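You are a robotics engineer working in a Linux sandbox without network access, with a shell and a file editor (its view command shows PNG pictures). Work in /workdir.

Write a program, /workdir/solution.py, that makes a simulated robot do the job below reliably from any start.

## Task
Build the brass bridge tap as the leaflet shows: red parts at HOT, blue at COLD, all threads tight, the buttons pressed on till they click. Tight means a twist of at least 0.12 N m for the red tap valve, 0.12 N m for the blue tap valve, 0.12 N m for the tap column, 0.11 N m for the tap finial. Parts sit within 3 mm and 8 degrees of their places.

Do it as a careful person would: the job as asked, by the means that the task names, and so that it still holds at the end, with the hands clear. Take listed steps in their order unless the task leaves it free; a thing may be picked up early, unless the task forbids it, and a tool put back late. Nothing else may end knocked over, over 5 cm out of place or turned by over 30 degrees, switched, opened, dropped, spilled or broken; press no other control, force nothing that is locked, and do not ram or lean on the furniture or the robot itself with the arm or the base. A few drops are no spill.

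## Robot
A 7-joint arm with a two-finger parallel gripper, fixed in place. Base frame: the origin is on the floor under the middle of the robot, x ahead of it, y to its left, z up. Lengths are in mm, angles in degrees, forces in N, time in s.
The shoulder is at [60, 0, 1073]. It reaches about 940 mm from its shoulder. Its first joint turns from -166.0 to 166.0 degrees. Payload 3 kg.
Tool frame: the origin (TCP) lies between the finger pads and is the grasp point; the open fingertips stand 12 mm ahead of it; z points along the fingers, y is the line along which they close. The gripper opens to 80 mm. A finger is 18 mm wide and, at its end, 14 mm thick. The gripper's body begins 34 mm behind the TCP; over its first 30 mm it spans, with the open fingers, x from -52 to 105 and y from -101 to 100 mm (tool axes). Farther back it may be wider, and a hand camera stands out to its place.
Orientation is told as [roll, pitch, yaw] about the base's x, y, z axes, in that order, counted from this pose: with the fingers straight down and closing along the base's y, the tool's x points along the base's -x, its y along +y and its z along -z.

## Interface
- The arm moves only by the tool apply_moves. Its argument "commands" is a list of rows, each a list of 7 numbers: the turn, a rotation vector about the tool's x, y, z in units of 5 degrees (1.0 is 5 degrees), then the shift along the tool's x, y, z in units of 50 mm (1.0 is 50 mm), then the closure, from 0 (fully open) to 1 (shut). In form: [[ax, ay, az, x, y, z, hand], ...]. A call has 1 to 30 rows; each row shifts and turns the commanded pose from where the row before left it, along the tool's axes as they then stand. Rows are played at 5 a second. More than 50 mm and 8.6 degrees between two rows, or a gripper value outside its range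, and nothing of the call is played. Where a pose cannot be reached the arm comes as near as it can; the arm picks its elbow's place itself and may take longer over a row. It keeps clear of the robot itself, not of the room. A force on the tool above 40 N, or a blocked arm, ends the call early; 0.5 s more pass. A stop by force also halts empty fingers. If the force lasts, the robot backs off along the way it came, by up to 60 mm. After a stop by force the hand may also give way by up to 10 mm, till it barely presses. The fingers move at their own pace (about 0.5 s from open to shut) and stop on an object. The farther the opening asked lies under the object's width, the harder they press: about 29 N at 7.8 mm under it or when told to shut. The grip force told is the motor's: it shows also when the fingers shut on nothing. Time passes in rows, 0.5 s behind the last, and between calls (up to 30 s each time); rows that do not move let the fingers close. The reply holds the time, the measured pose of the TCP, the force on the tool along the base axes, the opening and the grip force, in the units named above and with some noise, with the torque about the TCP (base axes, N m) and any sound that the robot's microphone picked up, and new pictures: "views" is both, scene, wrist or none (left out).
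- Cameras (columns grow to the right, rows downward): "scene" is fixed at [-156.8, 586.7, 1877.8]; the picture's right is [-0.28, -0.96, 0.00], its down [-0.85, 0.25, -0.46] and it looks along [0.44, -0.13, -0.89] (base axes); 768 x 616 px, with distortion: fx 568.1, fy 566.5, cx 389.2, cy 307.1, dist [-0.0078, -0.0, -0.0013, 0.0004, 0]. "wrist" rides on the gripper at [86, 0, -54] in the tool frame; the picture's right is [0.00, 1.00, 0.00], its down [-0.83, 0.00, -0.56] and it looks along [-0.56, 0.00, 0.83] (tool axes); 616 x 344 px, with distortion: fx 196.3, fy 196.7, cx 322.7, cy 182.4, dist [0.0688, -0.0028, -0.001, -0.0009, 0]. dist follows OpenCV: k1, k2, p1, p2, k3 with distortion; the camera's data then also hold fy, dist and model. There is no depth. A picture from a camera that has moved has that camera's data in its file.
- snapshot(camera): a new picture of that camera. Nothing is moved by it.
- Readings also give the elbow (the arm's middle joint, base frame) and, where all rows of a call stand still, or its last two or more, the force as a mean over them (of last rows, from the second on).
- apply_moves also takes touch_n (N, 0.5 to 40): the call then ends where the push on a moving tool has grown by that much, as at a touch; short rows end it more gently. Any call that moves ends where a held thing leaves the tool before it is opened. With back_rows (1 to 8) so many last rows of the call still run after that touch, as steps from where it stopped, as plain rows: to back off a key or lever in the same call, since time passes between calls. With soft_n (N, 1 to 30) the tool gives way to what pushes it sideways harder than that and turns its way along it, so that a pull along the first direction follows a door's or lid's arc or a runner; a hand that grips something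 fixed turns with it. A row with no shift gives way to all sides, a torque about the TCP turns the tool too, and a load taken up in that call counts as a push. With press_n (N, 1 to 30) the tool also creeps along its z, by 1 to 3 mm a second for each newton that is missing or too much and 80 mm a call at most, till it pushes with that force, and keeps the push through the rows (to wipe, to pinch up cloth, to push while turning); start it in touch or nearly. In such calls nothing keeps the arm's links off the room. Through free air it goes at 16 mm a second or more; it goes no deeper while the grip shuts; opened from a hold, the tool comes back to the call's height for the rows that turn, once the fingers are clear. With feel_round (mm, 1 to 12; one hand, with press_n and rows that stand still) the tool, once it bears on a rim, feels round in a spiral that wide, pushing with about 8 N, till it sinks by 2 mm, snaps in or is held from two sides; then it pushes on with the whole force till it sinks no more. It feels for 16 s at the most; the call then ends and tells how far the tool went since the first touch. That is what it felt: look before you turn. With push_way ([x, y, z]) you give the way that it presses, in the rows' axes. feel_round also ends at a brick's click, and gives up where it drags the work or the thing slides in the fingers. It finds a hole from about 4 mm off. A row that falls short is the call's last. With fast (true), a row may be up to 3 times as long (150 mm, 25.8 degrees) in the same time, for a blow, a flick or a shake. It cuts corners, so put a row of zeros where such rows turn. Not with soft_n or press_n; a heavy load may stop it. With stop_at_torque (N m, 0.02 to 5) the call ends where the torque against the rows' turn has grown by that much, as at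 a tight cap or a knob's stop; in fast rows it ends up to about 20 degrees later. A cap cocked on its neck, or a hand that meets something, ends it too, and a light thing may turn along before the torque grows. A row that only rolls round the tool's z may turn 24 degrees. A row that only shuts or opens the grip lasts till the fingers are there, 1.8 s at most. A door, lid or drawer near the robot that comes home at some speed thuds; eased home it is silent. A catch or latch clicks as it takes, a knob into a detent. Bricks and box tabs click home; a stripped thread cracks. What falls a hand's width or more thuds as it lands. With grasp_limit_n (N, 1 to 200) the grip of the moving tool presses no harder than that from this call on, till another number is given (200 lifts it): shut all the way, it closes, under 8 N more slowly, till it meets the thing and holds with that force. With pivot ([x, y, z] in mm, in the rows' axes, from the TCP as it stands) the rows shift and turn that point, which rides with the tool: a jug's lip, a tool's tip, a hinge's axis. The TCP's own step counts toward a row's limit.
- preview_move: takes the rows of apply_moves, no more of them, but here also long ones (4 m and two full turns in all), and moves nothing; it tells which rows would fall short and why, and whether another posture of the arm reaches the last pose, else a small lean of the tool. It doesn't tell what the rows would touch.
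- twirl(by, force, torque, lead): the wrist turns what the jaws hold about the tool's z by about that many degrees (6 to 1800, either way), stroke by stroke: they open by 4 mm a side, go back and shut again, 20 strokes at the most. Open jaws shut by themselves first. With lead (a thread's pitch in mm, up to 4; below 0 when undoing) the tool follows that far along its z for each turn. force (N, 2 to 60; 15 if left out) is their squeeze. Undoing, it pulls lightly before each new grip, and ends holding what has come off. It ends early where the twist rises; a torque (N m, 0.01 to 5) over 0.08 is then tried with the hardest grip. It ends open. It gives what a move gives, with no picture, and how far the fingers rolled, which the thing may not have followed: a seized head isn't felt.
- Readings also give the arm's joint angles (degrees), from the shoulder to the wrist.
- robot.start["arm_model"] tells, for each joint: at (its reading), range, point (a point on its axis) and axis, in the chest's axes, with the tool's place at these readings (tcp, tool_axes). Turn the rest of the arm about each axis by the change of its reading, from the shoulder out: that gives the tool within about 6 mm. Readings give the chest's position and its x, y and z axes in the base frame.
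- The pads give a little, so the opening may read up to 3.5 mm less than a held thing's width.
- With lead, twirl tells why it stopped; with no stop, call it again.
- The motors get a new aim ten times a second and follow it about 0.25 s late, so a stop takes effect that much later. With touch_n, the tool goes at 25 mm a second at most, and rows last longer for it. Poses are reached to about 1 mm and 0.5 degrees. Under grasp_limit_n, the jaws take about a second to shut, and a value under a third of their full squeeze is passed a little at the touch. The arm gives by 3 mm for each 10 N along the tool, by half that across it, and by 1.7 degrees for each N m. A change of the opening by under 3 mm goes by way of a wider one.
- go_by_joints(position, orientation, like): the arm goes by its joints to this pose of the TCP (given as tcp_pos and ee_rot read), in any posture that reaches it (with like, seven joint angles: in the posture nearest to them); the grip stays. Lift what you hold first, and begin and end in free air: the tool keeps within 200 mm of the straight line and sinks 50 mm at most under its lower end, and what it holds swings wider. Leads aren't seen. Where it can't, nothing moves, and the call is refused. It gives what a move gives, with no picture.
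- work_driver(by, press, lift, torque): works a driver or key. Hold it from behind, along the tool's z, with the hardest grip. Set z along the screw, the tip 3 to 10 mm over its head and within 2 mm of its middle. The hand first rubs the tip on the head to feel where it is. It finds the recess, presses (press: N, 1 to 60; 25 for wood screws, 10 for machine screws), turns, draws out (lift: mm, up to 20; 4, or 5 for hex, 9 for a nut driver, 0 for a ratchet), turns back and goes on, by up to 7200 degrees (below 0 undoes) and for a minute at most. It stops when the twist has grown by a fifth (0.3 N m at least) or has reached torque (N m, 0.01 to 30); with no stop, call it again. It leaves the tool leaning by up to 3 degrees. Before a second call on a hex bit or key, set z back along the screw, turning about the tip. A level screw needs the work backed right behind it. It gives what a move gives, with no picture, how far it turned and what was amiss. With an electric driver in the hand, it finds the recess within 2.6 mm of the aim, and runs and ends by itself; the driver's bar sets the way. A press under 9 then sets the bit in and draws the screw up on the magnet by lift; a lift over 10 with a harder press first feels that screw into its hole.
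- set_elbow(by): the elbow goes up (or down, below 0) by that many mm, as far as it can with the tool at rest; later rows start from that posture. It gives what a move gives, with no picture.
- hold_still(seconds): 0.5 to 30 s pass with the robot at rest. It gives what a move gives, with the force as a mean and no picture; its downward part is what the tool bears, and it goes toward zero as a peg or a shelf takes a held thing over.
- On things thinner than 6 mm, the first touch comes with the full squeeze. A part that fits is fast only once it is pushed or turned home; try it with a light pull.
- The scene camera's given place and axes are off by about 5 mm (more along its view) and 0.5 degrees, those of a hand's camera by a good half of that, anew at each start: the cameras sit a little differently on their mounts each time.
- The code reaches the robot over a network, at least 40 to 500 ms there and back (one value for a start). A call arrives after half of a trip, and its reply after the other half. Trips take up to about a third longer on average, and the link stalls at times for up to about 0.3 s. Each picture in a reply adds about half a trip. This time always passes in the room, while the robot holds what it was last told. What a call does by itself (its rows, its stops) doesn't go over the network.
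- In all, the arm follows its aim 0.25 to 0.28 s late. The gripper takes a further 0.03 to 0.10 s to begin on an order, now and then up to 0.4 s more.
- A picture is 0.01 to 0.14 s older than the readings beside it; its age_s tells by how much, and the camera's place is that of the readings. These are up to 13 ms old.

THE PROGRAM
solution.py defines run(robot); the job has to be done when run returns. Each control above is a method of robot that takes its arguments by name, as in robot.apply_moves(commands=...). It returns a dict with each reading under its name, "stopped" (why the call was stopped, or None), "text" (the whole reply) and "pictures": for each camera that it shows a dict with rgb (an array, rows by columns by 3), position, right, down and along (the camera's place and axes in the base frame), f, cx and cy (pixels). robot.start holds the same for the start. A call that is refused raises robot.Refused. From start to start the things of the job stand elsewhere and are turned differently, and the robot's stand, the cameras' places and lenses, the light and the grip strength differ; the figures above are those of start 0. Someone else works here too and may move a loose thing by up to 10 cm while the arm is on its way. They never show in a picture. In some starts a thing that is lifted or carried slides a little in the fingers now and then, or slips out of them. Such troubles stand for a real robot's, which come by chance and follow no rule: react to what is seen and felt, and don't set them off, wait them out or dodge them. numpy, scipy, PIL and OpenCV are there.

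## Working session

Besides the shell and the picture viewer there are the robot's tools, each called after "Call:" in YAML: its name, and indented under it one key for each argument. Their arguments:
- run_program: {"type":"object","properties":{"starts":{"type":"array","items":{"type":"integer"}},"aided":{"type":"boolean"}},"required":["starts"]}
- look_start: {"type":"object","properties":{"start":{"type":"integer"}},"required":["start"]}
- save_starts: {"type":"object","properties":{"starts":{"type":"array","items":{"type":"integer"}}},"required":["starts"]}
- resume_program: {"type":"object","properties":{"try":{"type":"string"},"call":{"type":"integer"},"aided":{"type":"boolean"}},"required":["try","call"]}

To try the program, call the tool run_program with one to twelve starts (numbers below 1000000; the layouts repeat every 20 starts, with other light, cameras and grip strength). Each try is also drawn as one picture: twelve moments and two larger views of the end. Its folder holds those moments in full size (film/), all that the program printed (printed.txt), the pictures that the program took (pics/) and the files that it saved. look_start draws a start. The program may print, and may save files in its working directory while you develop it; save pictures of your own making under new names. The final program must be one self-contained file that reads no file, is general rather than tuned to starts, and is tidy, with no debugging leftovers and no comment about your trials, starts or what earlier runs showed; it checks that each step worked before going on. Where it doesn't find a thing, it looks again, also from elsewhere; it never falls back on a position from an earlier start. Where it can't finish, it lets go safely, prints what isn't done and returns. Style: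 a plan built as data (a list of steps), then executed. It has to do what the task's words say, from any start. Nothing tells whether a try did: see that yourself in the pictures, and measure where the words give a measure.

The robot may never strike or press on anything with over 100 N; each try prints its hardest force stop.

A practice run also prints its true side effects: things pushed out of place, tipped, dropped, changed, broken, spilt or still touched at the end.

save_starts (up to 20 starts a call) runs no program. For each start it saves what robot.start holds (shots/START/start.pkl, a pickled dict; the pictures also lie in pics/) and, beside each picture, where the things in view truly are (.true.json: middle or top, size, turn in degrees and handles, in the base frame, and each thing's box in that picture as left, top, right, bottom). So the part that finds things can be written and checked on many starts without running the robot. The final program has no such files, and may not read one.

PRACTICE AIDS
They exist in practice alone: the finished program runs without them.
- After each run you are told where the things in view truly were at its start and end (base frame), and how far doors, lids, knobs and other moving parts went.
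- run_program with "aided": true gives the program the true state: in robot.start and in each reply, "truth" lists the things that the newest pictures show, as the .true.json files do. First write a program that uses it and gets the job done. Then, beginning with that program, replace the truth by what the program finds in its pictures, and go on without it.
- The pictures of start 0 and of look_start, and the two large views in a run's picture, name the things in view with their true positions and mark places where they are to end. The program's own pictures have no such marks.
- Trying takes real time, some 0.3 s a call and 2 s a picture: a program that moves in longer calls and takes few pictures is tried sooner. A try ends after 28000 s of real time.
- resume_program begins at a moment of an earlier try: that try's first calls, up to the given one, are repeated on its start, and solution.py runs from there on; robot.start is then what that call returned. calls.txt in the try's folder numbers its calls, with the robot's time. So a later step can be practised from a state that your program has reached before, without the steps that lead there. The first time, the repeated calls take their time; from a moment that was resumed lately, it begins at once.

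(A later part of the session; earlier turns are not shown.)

```bash
cd /workdir; head -50 runs/003_start18/printed.txt | cut -c1-130; python3 -c "
import cv2,numpy as np,pickle
L=pickle.load(open('runs/003_start18/log.pkl','rb'))
ims=[cv2.rotate(l[2]['pictures']['wrist']['rgb'][:,:,::-1].copy(),cv2.ROTATE_180) for l in L]
cv2.imwrite('tmp/a.png',cv2.resize(np.vstack([np.hstack(ims[k*2:k*2+2]) for k in range(4)]),None,fx=1.5,fy=1.5,interpolation=cv2.INTER_CUBIC))
print(L[0][2]['text'], L[0][2]['taken'],L[0][2]['truth'][:2])
"
```

```text
move t=1.1 p=[560.9, 102.2, 1150.0] rot=[-0.1, 0.1, -0.1] err=[0.9, 2.2, 0.0] F=[-0.1, -0.1, -0.4] T=[0.03, 0.02, 0.01] w=80.0 g=0
wait t=2.1 p=[560.5, 102.0, 1150.0] rot=[0.0, 0.0, -0.1] err=[0.5, 2.0, 0.0] F=[0.8, -0.3, 0.1] T=[0.01, 0.0, -0.04] w=80.0 g=0.1 
wait t=3.1 p=[560.5, 102.0, 1150.0] rot=[0.0, 0.0, -0.1] err=[0.5, 2.0, 0.0] F=[-0.4, 0.2, 0.6] T=[0.0, 0.03, -0.02] w=80.0 g=0.0 
wait t=4.1 p=[560.5, 102.0, 1150.0] rot=[0.0, 0.0, -0.1] err=[0.5, 2.0, 0.0] F=[-0.3, -0.7, -0.4] T=[0.01, 0.03, 0.02] w=80.0 g=0.
step 0.2 t=5.3 p=[560.7, 102.1, 1150.9] rot=[0.0, 0.0, -0.1] err=[0.5, 1.9, 0.7] F=[0.1, -0.5, 0.0] T=[0.0, 0.02, 0.0] w=80.0 g=0.
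step 0.2 t=6.5 p=[560.8, 102.1, 1150.9] rot=[0.0, 0.0, -0.1] err=[0.4, 1.7, 0.5] F=[0.9, 0.5, 0.6] T=[0.01, 0.04, -0.01] w=80.0 g=
step 0.5 t=7.7 p=[562.2, 101.7, 1150.9] rot=[0.0, 0.0, -0.1] err=[1.3, 0.8, 0.0] F=[1.5, 0.2, 0.4] T=[0.02, -0.03, 0.03] w=80.0 g=
step -0.5 t=8.9 p=[561.2, 101.2, 1150.9] rot=[0.0, 0.0, -0.1] err=[0.8, 0.8, 0.5] F=[0.0, 0.3, 0.4] T=[0.0, 0.02, 0.02] w=80.0 g=0
step -0.2 t=10.2 p=[561.2, 101.3, 1150.9] rot=[0.0, 0.0, -0.1] err=[1.0, 1.1, 0.7] F=[-0.2, 1.1, -0.4] T=[-0.01, -0.01, 0.04] w=80
step 1.0 t=11.4 p=[560.6, 102.0, 1151.0] rot=[0.0, 0.0, 0.0] err=[-0.6, 0.8, -0.2] F=[0.2, -0.7, 0.3] T=[-0.04, 0.01, -0.01] w=80.
move t=14.2 p=[786.9, -56.5, 1170.3] rot=[-0.1, -30.1, 0.0] err=[-3.1, 3.5, 0.3] F=[0.0, 0.6, -0.6] T=[0.02, 0.02, 0.03] w=80.0 g=
move t=16.2 p=[789.7, -55.5, 1121.4] rot=[-0.1, -14.9, 0.0] err=[-0.3, 4.5, 1.4] F=[-0.7, 0.4, -0.4] T=[0.01, -0.04, 0.04] w=80.0 
move t=18.5 p=[791.4, 41.0, 1172.2] rot=[0.2, -30.0, -0.1] err=[1.4, 1.0, 2.2] F=[-0.9, 1.3, -0.1] T=[0.01, 0.01, 0.0] w=80.0 g=0.
move t=20.6 p=[790.0, 39.3, 1120.2] rot=[0.1, -14.9, 0.1] err=[0.0, -0.7, 0.2] F=[0.0, 0.1, -0.3] T=[-0.01, -0.01, -0.01] w=80.0 g
move t=22.8 p=[791.1, 140.5, 1171.5] rot=[-0.1, -30.2, 0.3] err=[1.1, 0.5, 1.5] F=[-0.2, -0.6, -0.6] T=[0.03, 0.03, -0.01] w=80.0 
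move t=24.9 p=[789.8, 142.6, 1119.5] rot=[0.2, -15.0, 0.2] err=[-0.2, 2.6, -0.5] F=[-0.1, 0.4, -0.7] T=[0.01, -0.01, -0.01] w=80.0
move t=27.1 p=[787.9, 242.1, 1172.5] rot=[0.1, -29.9, -0.1] err=[-2.1, 2.1, 2.5] F=[0.4, 0.4, -0.3] T=[-0.01, -0.02, -0.02] w=80.0
move t=29.2 p=[788.2, 242.5, 1120.5] rot=[0.0, -15.0, -0.1] err=[-1.8, 2.5, 0.5] F=[-0.1, 1.3, 0.5] T=[-0.01, 0.0, -0.01] w=80.0 g
move t=33.7 p=[681.5, 109.4, 1064.3] rot=[0.1, -0.2, 0.2] err=[1.5, 1.4, -0.2] F=[0.7, 0.4, 0.0] T=[0.02, -0.02, 0.0] w=80.0 g=0.0
move t=35.7 p=[641.9, 109.3, 1122.5] rot=[0.0, 0.0, 0.2] err=[1.1, 1.3, -0.1] F=[-0.1, -0.9, 0.4] T=[-0.02, 0.01, -0.02] w=80.0 g=
move t=38.2 p=[705.8, 109.8, 1074.9] rot=[0.1, 25.2, 0.3] err=[-0.7, 1.8, -1.9] F=[0.1, -0.1, -1.1] T=[-0.01, 0.04, 0.01] w=80.0 g
move t=41.2 p=[670.9, 102.9, 1080.4] rot=[0.0, 0.2, 45.2] err=[-0.6, 1.4, -0.7] F=[-0.4, 0.1, -0.9] T=[0.0, -0.01, 0.02] w=80.0 g=
move t=44.1 p=[677.2, 82.8, 1106.9] rot=[0.1, 0.0, 90.0] err=[-0.8, 0.8, 0.9] F=[0.2, -0.1, 0.5] T=[-0.01, 0.0, -0.04] w=80.0 g=0.
move t=46.9 p=[696.2, 90.9, 1106.0] rot=[0.2, 0.1, 135.1] err=[-0.2, 1.3, 0.0] F=[-0.3, -0.4, -0.4] T=[-0.02, 0.0, 0.0] w=80.0 g=0
move t=49.8 p=[703.0, 108.7, 1105.9] rot=[0.2, 0.0, -179.9] err=[-1.0, 0.7, -0.1] F=[0.0, -0.2, -0.1] T=[0.01, 0.01, 0.0] w=80.0 g
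move t=53.9 p=[677.1, 132.5, 1107.2] rot=[-0.1, 25.0, 90.3] err=[-0.9, 0.7, 0.7] F=[0.2, 0.4, 0.5] T=[-0.04, 0.0, -0.04] w=80.0 g=
move t=59.1 p=[670.4, 114.9, 1081.2] rot=[-0.1, 0.1, -44.7] err=[-1.1, 0.4, 0.1] F=[0.1, 0.3, -0.7] T=[-0.02, 0.0, 0.0] w=80.0 g=0
move t=62.0 p=[678.4, 135.7, 1106.2] rot=[-0.1, 0.0, -89.8] err=[0.4, 1.7, 0.2] F=[0.2, 1.2, -0.1] T=[0.02, 0.0, 0.0] w=80.0 g=0.1
move t=64.4 p=[678.4, 86.8, 1106.2] rot=[0.0, 24.9, -89.8] err=[0.4, 2.6, -0.3] F=[0.0, 0.4, 0.2] T=[0.01, -0.01, 0.03] w=80.0 g=0
move t=70.3 p=[712.3, 30.1, 1033.5] rot=[0.1, 25.0, 0.1] err=[-1.2, 2.1, 1.2] F=[-0.2, 0.0, -0.1] T=[-0.01, -0.02, -0.01] w=80.0 g
move t=72.4 p=[710.4, 110.8, 1033.9] rot=[0.1, 25.0, 0.1] err=[-3.1, 2.8, 1.6] F=[-0.5, 0.7, -0.4] T=[-0.01, -0.01, 0.0] w=80.0 g=
move t=74.4 p=[711.7, 191.3, 1032.5] rot=[0.1, 25.0, 0.1] err=[-1.8, 3.3, 0.2] F=[0.1, -0.2, 0.1] T=[-0.03, -0.02, -0.03] w=80.0 g
move t=81.8 p=[501.6, 152.0, 981.5] rot=[0.1, -0.2, 18.8] err=[1.8, 3.2, -3.5] F=[-0.2, 0.5, -0.4] T=[-0.03, 0.02, 0.02] w=80.0 g=
move t=85.4 p=[532.1, 180.4, 1004.8] rot=[0.0, 24.8, 88.7] err=[-1.4, 0.4, -0.2] F=[0.7, -0.5, 0.5] T=[0.01, 0.0, 0.02] w=80.0 g=0
move t=90.7 p=[510.2, 188.7, 985.2] rot=[0.1, 0.0, -51.1] err=[-0.9, 1.4, 0.2] F=[1.0, 0.5, -0.3] T=[0.01, 0.01, 0.04] w=80.0 g=0.
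move t=98.4 p=[492.2, -324.3, 984.2] rot=[0.3, 0.0, -36.8] err=[-0.7, -1.2, -0.8] F=[0.4, 0.1, -0.2] T=[0.01, 0.02, 0.0] w=80.0 g=
move t=102.0 p=[538.1, -331.6, 1005.1] rot=[0.2, 25.0, 33.4] err=[0.4, 1.4, 0.1] F=[-0.7, -0.5, -0.9] T=[-0.01, 0.03, 0.02] w=80.0
move t=107.3 p=[531.8, -308.7, 984.9] rot=[0.3, 0.1, -106.5] err=[0.7, 1.8, -0.1] F=[-0.1, -0.7, 0.5] T=[0.03, 0.0, 0.0] w=80.0 g=
move t=115.2 p=[441.3, 62.2, 983.1] rot=[0.0, -0.2, 9.1] err=[-2.1, 2.6, -1.9] F=[-0.1, 0.1, 0.0] T=[-0.02, 0.0, -0.02] w=80.0 g=0
move t=118.8 p=[481.1, 86.1, 1005.4] rot=[-0.2, 24.9, 78.9] err=[-0.8, 1.5, 0.4] F=[-0.8, 0.0, 0.1] T=[-0.02, 0.0, 0.01] w=80.0 g=
move t=124.1 p=[461.5, 96.7, 985.2] rot=[0.2, 0.0, -60.9] err=[0.4, 1.0, 0.2] F=[0.1, 0.0, -0.3] T=[0.01, 0.01, -0.07] w=80.0 g=0.
move t=131.5 p=[655.8, 394.0, 986.8] rot=[-0.2, -0.2, 33.8] err=[-0.0, -1.6, 1.8] F=[-0.2, 0.1, -1.4] T=[-0.02, -0.02, -0.03] w=80
move t=135.2 p=[680.2, 435.8, 1006.3] rot=[-0.5, 25.0, 103.4] err=[-0.1, 1.4, 1.3] F=[0.8, 0.8, -0.8] T=[-0.02, 0.02, 0.01] w=80.0
move t=136.7 p=[677.1, 435.1, 1004.5] rot=[-1.2, 24.6, 99.5] err=[20.3, -0.7, 19.5] F=[-0.2, 0.5, -0.2] T=[-0.03, 0.0, -0.01] w=80
move t=138.1 p=[675.7, 434.0, 1013.5] rot=[-1.1, 24.6, 99.5] err=[-1.4, -1.1, -76.5] F=[-0.5, 0.4, 0.5] T=[-0.01, 0.01, -0.01] w=8
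move t=144.2 p=[658.5, -114.8, 987.2] rot=[0.2, -0.2, -10.9] err=[-1.1, -0.4, 2.2] F=[0.0, 0.3, -1.5] T=[0.03, -0.02, 0.01] w=80.0
move t=147.9 p=[704.4, -104.1, 1005.8] rot=[-0.1, 25.0, 59.2] err=[0.2, -0.3, 0.8] F=[0.8, -0.2, -0.4] T=[0.01, -0.03, 0.0] w=80.0
move t=153.1 p=[689.0, -87.3, 984.5] rot=[0.1, 0.0, -80.7] err=[0.6, -0.9, -0.5] F=[-0.1, 0.2, 0.3] T=[-0.02, -0.01, 0.0] w=80.0 g
move t=159.4 p=[432.0, -216.7, 984.7] rot=[0.2, -0.1, -29.9] err=[1.3, -1.3, -0.3] F=[1.0, 0.3, 0.1] T=[-0.02, 0.02, -0.01] w=80.0
move t=163.1 p=[477.9, -221.0, 1004.7] rot=[0.1, 25.0, 39.9] err=[1.5, -0.8, -0.3] F=[-0.3, 0.1, -0.8] T=[0.0, 0.01, -0.04] w=80.0
taken  [{'name': 'bridge tap body', 'centre': [678.0, 108.0, 949.0], 'size': [270.0, 110.0, 90.0], 'yaw': 94.0, 'tilt': 0, 'foot_top_z': [904.0, 994.0]}, {'name': 'valve seat', 'centre': [533.0, 160.0, 910.0], 'size': [18.0, 18.0, 12.0], 'yaw': 84.0, 'tilt': 0, 'foot_top_z': [904.0, 916.0]}]
```

View /workdir/tmp/a.png

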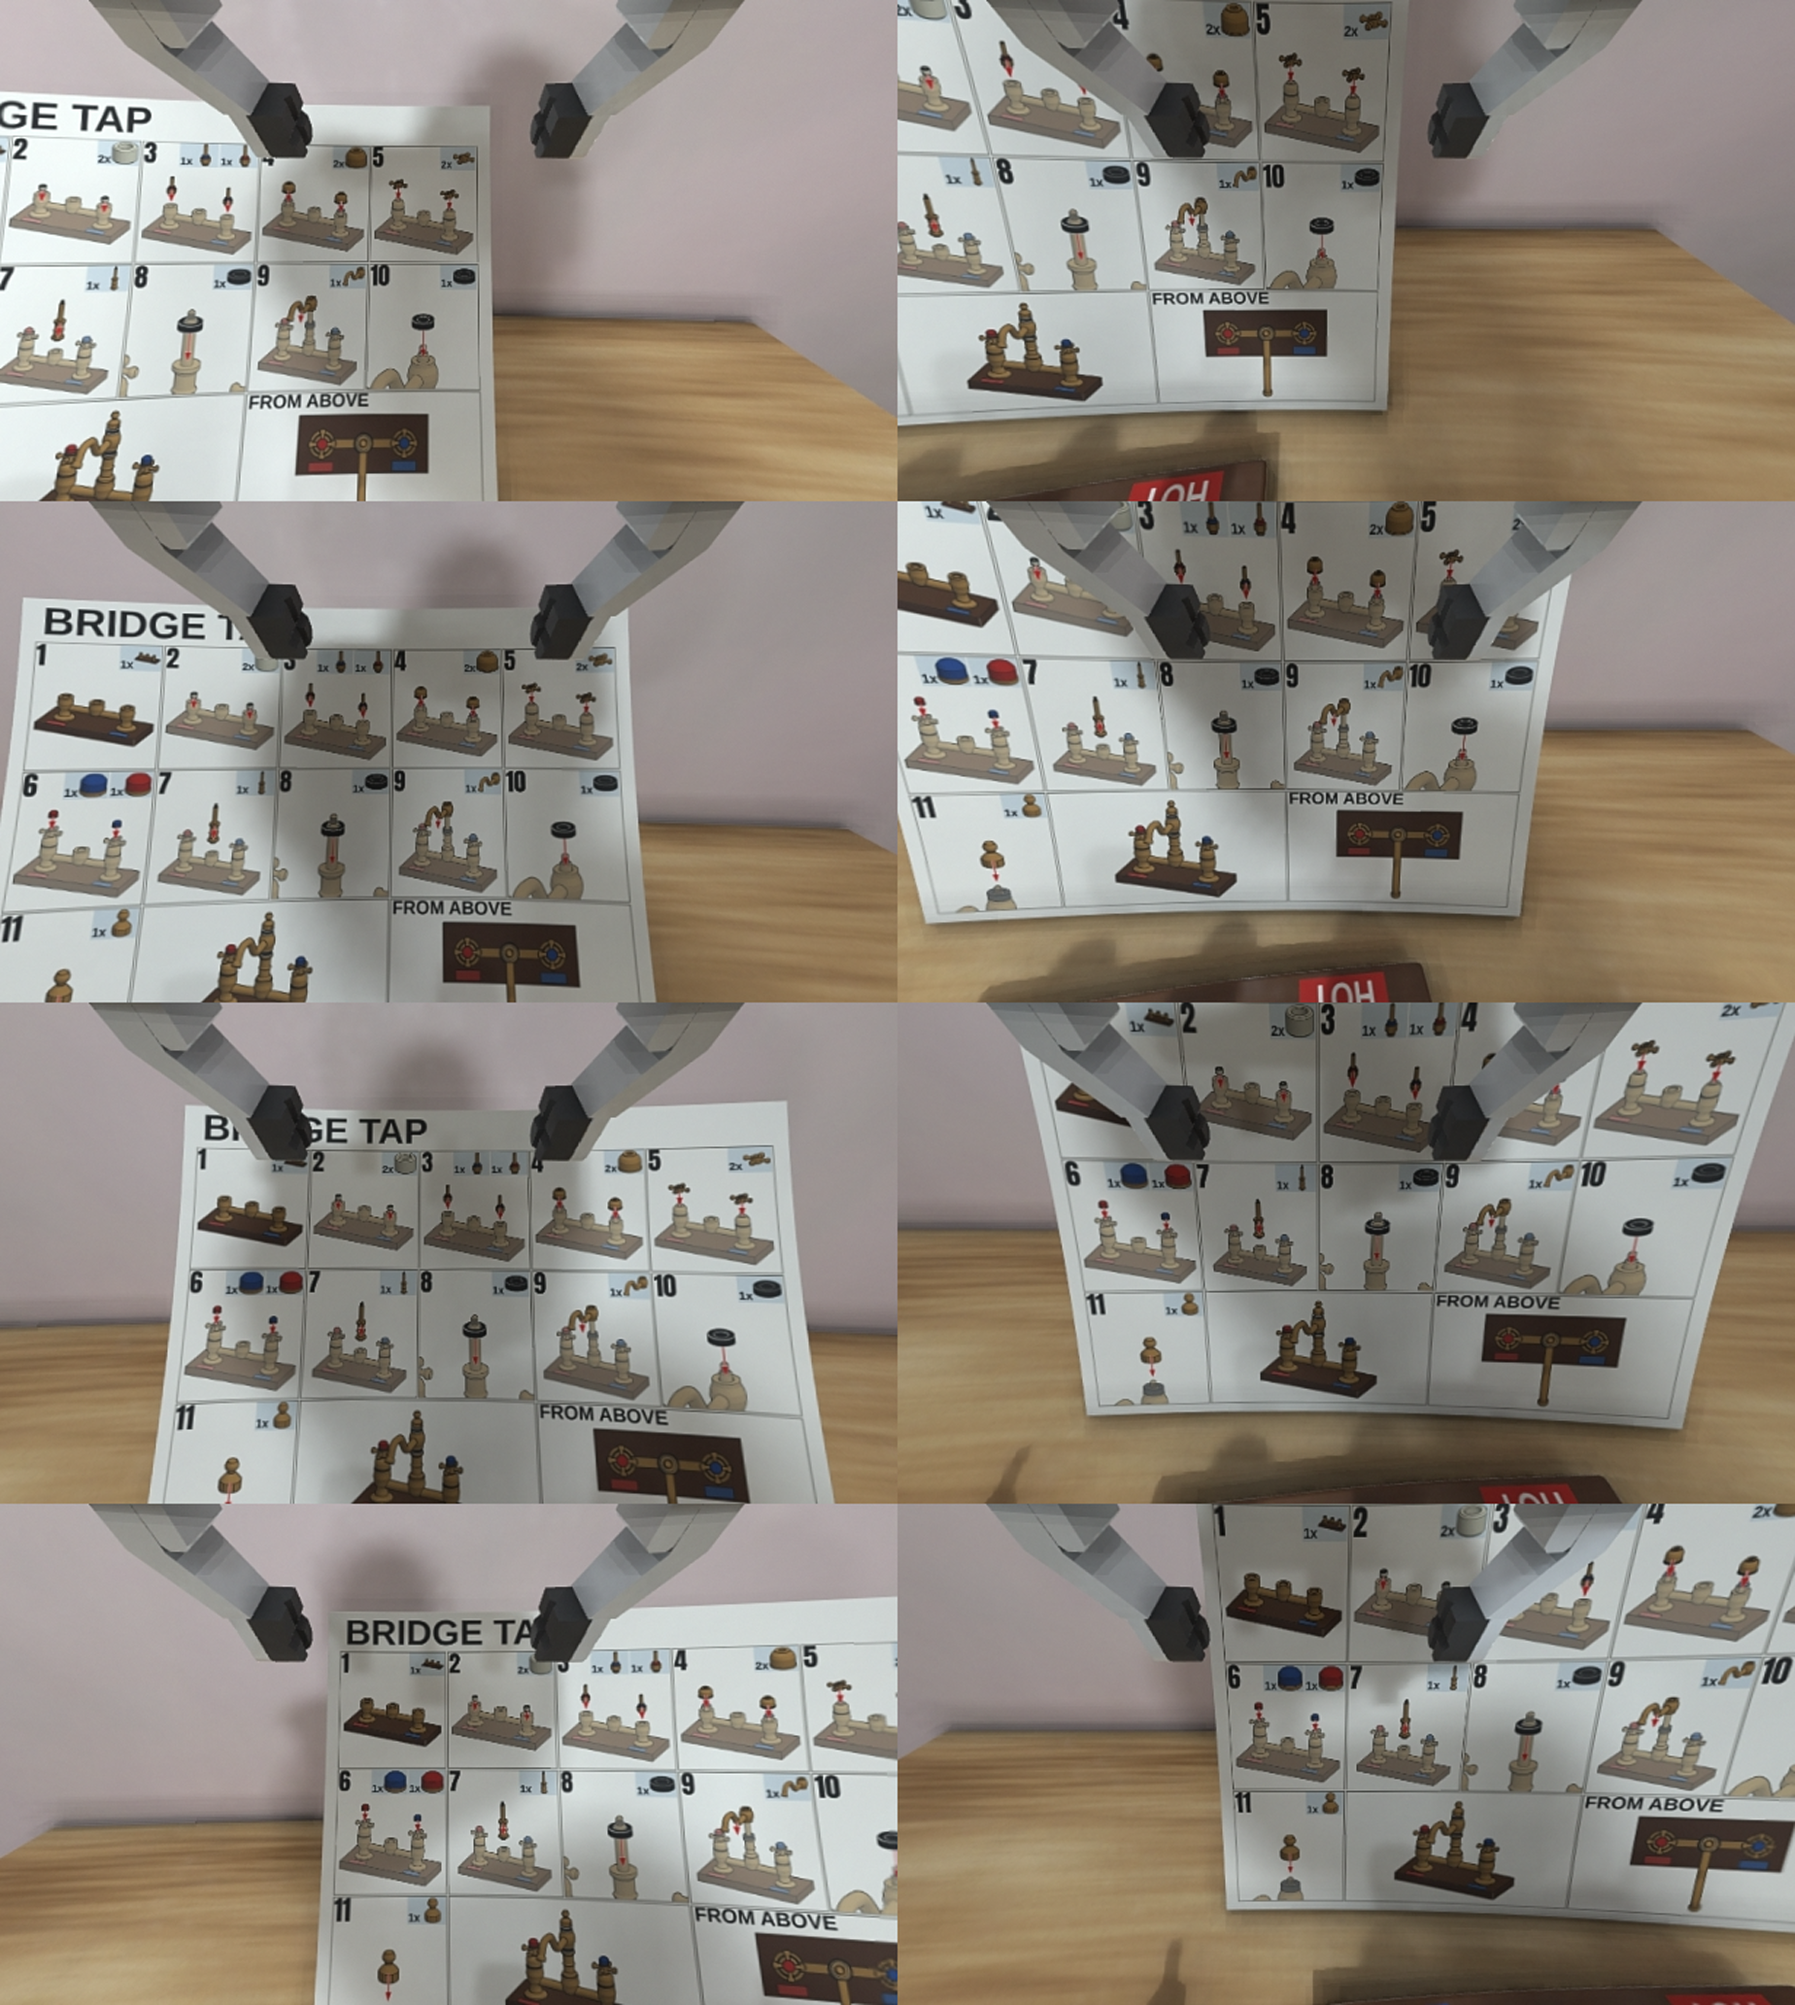

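```bash
cd /workdir; python3 -c "
import cv2,numpy as np,pickle
L=pickle.load(open('runs/003_start18/log.pkl','rb'))
ims=[cv2.rotate(l[2]['pictures']['wrist']['rgb'][:,:,::-1].copy(),cv2.ROTATE_180) for l in L]
s=[8,10,12,15,19,20]
cv2.imwrite('tmp/a.png',cv2.resize(np.vstack([np.hstack([ims[s[k*2]],ims[s[k*2+1]]]) for k in range(3)]),None,fx=1.4,fy=1.4,interpolation=cv2.INTER_CUBIC))
c=cv2.resize(ims[7][200:344,430:616],None,fx=5,fy=5,interpolation=cv2.INTER_CUBIC)
d=cv2.resize(ims[3][160:304,180:440],None,fx=5,fy=5,interpolation=cv2.INTER_CUBIC)
cv2.imwrite('tmp/b.png',d)
"
```

```text
(no output)
```

View /workdir/tmp/a.png

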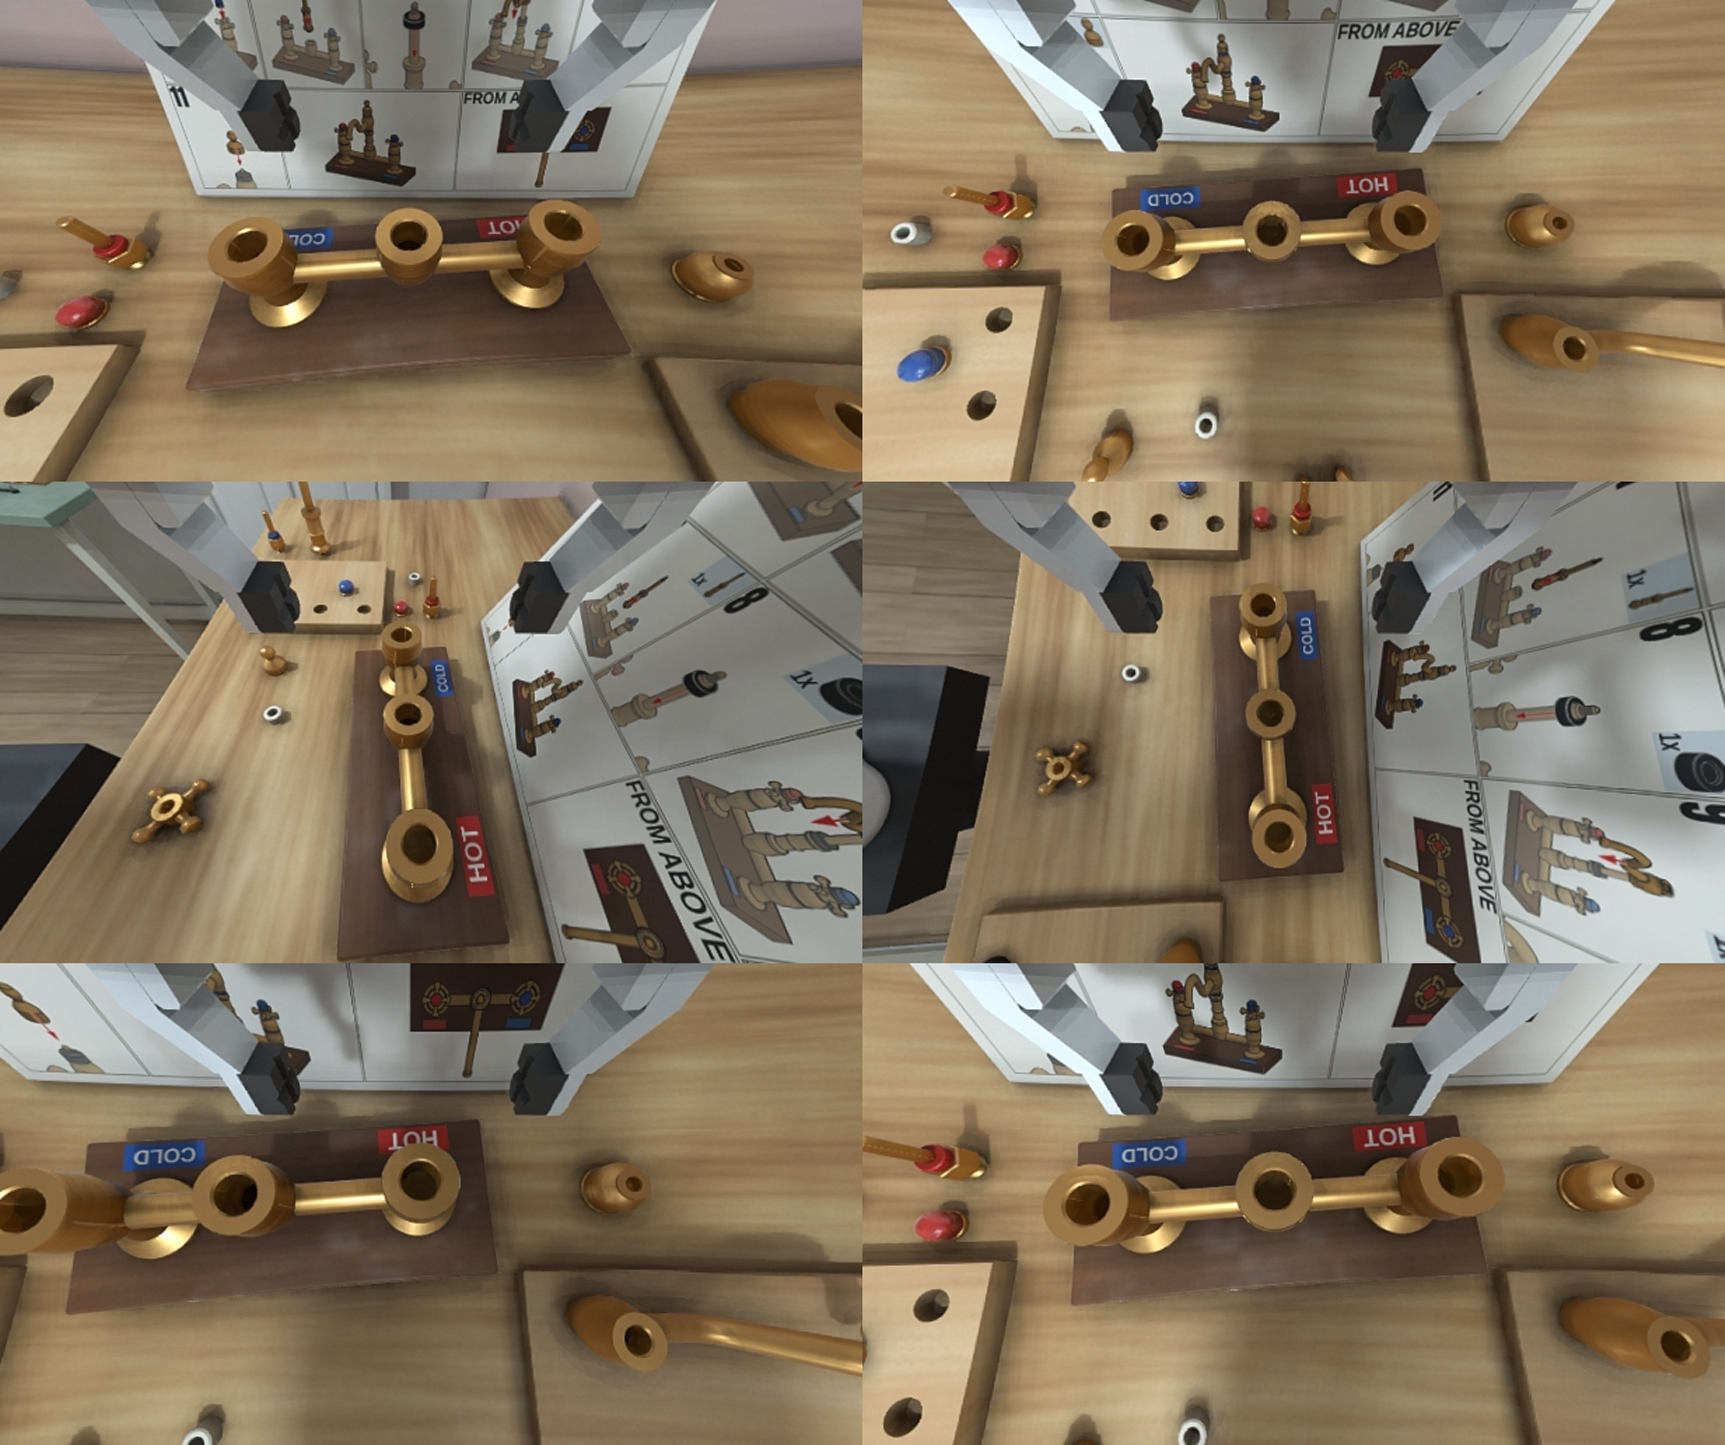

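View /workdir/tmp/b.png

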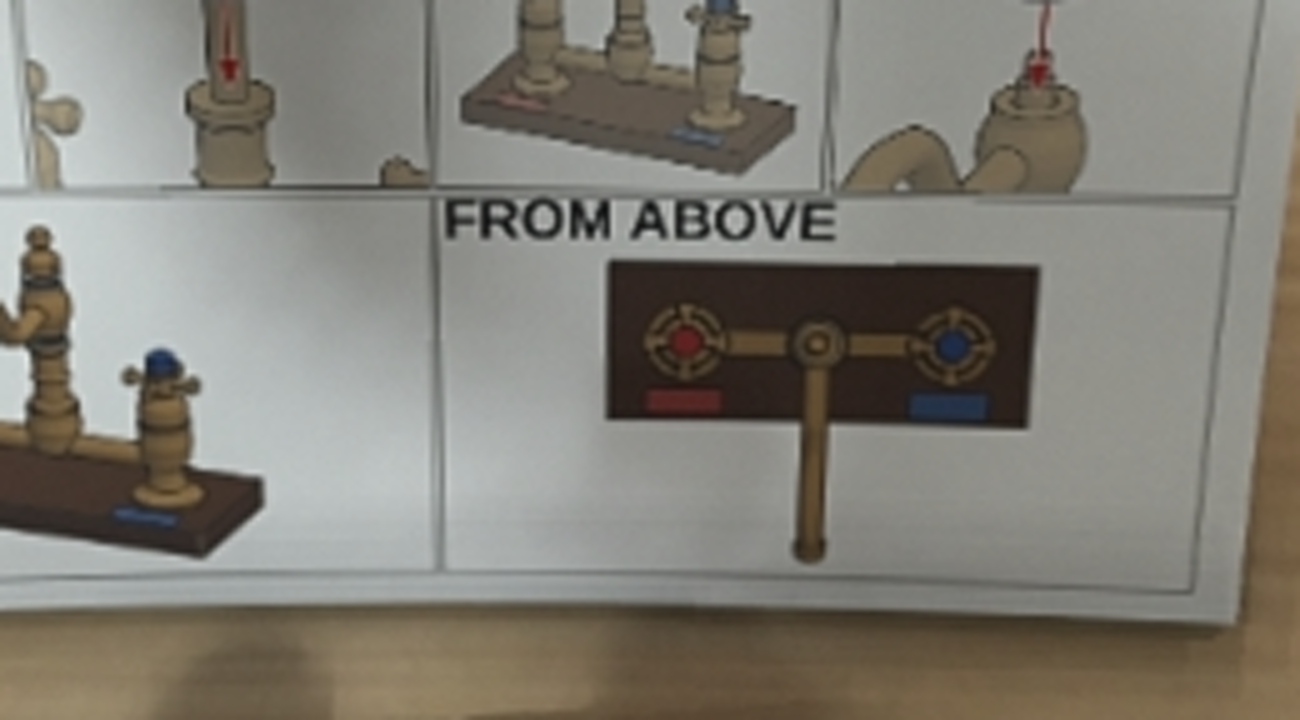

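```bash
cd /workdir; cat > tmp/col.py <<'EOF'
import cv2,numpy as np,pickle
L=pickle.load(open('runs/003_start18/log.pkl','rb'))
L0=pickle.load(open('runs/002_start0/log.pkl','rb'))
ims=[L[12][2]['pictures']['wrist']['rgb'],L[52][2]['pictures']['wrist']['rgb'],L0[0][2]['pictures']['wrist']['rgb']]
for i in (13,8):
    ims.append(pickle.load(open(f'shots/{i}/start.pkl','rb'))['pictures']['wrist']['rgb'])
out=[]
for im in ims:
    im=im[::-1,::-1].copy()
    f=np.log(cv2.GaussianBlur(im.astype('f4'),(0,0),0.7)+4)
    u=f[...,0]-f[...,1]; v=f[...,1]-f[...,2]
    cm=lambda x,a,b: cv2.applyColorMap(np.clip((x-a)/(b-a)*255,0,255).astype('u1'),cv2.COLORMAP_TURBO)
    out.append(np.hstack([im[:,:,::-1],cm(u,0,0.7),cm(v,0,1.2)]))
cv2.imwrite('tmp/a.png',np.vstack(out))
EOF
python3 tmp/col.py
```

```text
(no output)
```

View /workdir/tmp/a.png

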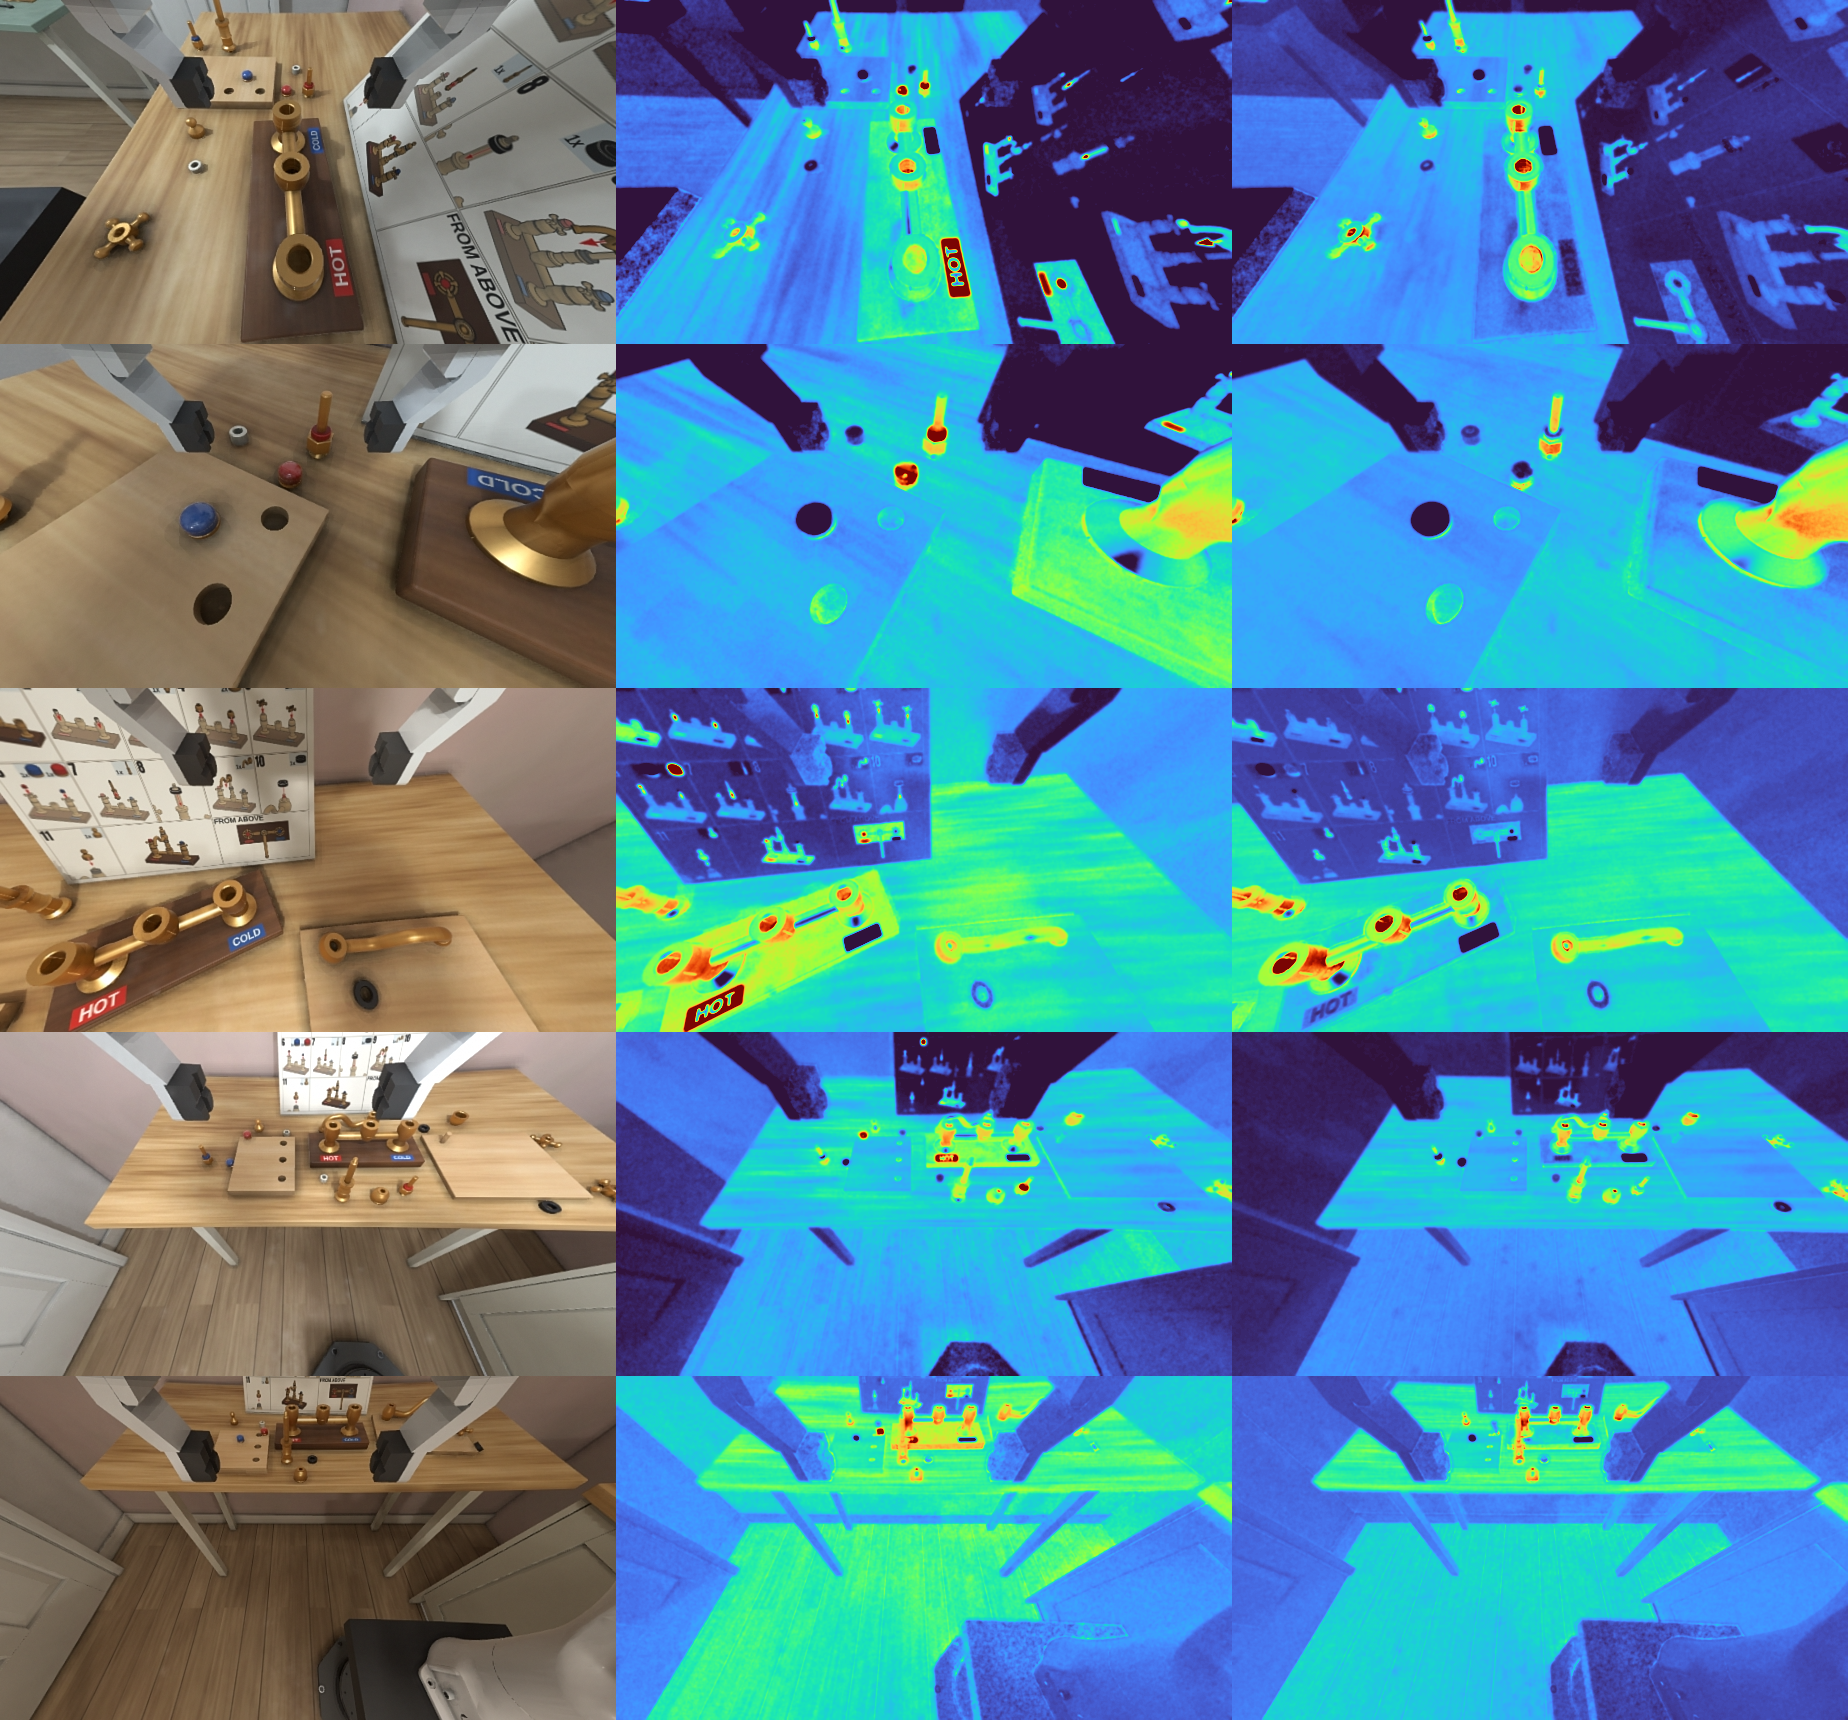

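```bash
mkdir -p /workdir/src && cd /workdir; cat > dev/vis0.py <<'EOF'
import numpy as np, cv2, pickle
from scipy.spatial.transform import Rotation as Rot
from scipy.optimize import least_squares
class Cam:
    def __init__(s,pic,cal=np.zeros(6)):
        s.pic=pic; s.rgb=pic['rgb']; s.set(cal)
    def set(s,cal):
        p=s.pic; A=np.array([p['right'],p['down'],p['along']]); U,_,Vt=np.linalg.svd(A); A=U@Vt
        s.c=np.array(p['position'])+A.T@cal[:3]; s.A=Rot.from_rotvec(-cal[3:6],degrees=True).as_matrix()@A
    def project(s,X):
        p=s.pic; Y=(np.asarray(X,float)-s.c)@s.A.T; x=Y[...,0]/Y[...,2]; y=Y[...,1]/Y[...,2]
        k1,k2,p1,p2,k3=p['dist']; r2=x*x+y*y; g=1+k1*r2+k2*r2*r2
        return np.stack([p['cx']+p['f']*(x*g+2*p1*x*y+p2*(r2+2*x*x)),p['cy']+p['fy']*(y*g+p1*(r2+2*y*y)+2*p2*x*y)],-1)
    def warp(s,X):
        uv=s.project(X).astype('f4'); return cv2.remap(s.rgb,uv[...,0],uv[...,1],cv2.INTER_CUBIC)
    def plane(s,o,ex,ey,w,h,res):
        a,b=np.meshgrid(np.arange(-w/2,w/2,res),np.arange(-h/2,h/2,res))
        return s.warp(np.array(o)+a[...,None]*np.array(ex)+b[...,None]*np.array(ey))
EOF
cat > tmp/c1.py <<'EOF'
import sys; sys.path.insert(0,'dev')
from vis0 import *
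L=pickle.load(open('runs/003_start18/log.pkl','rb'))
y=np.radians(94); ex=np.array([np.cos(y),np.sin(y),0]); ey=np.array([-np.sin(y),np.cos(y),0])
out=[]
for i in (8,10,12,14,17,20):
    c=Cam(L[i][2]['pictures']['wrist'])
    im=c.plane([678,108,994],ex,-ey,240,60,0.2).copy()
    for x in range(0,1200,50): cv2.line(im,(x,140),(x,160),(255,255,255),1)
    cv2.line(im,(0,150),(1200,150),(255,255,255),1)
    out.append(im)
cv2.imwrite('tmp/a.png',np.vstack(out)[:,:,::-1])
EOF
python3 tmp/c1.py
```

```text
(no output)
```

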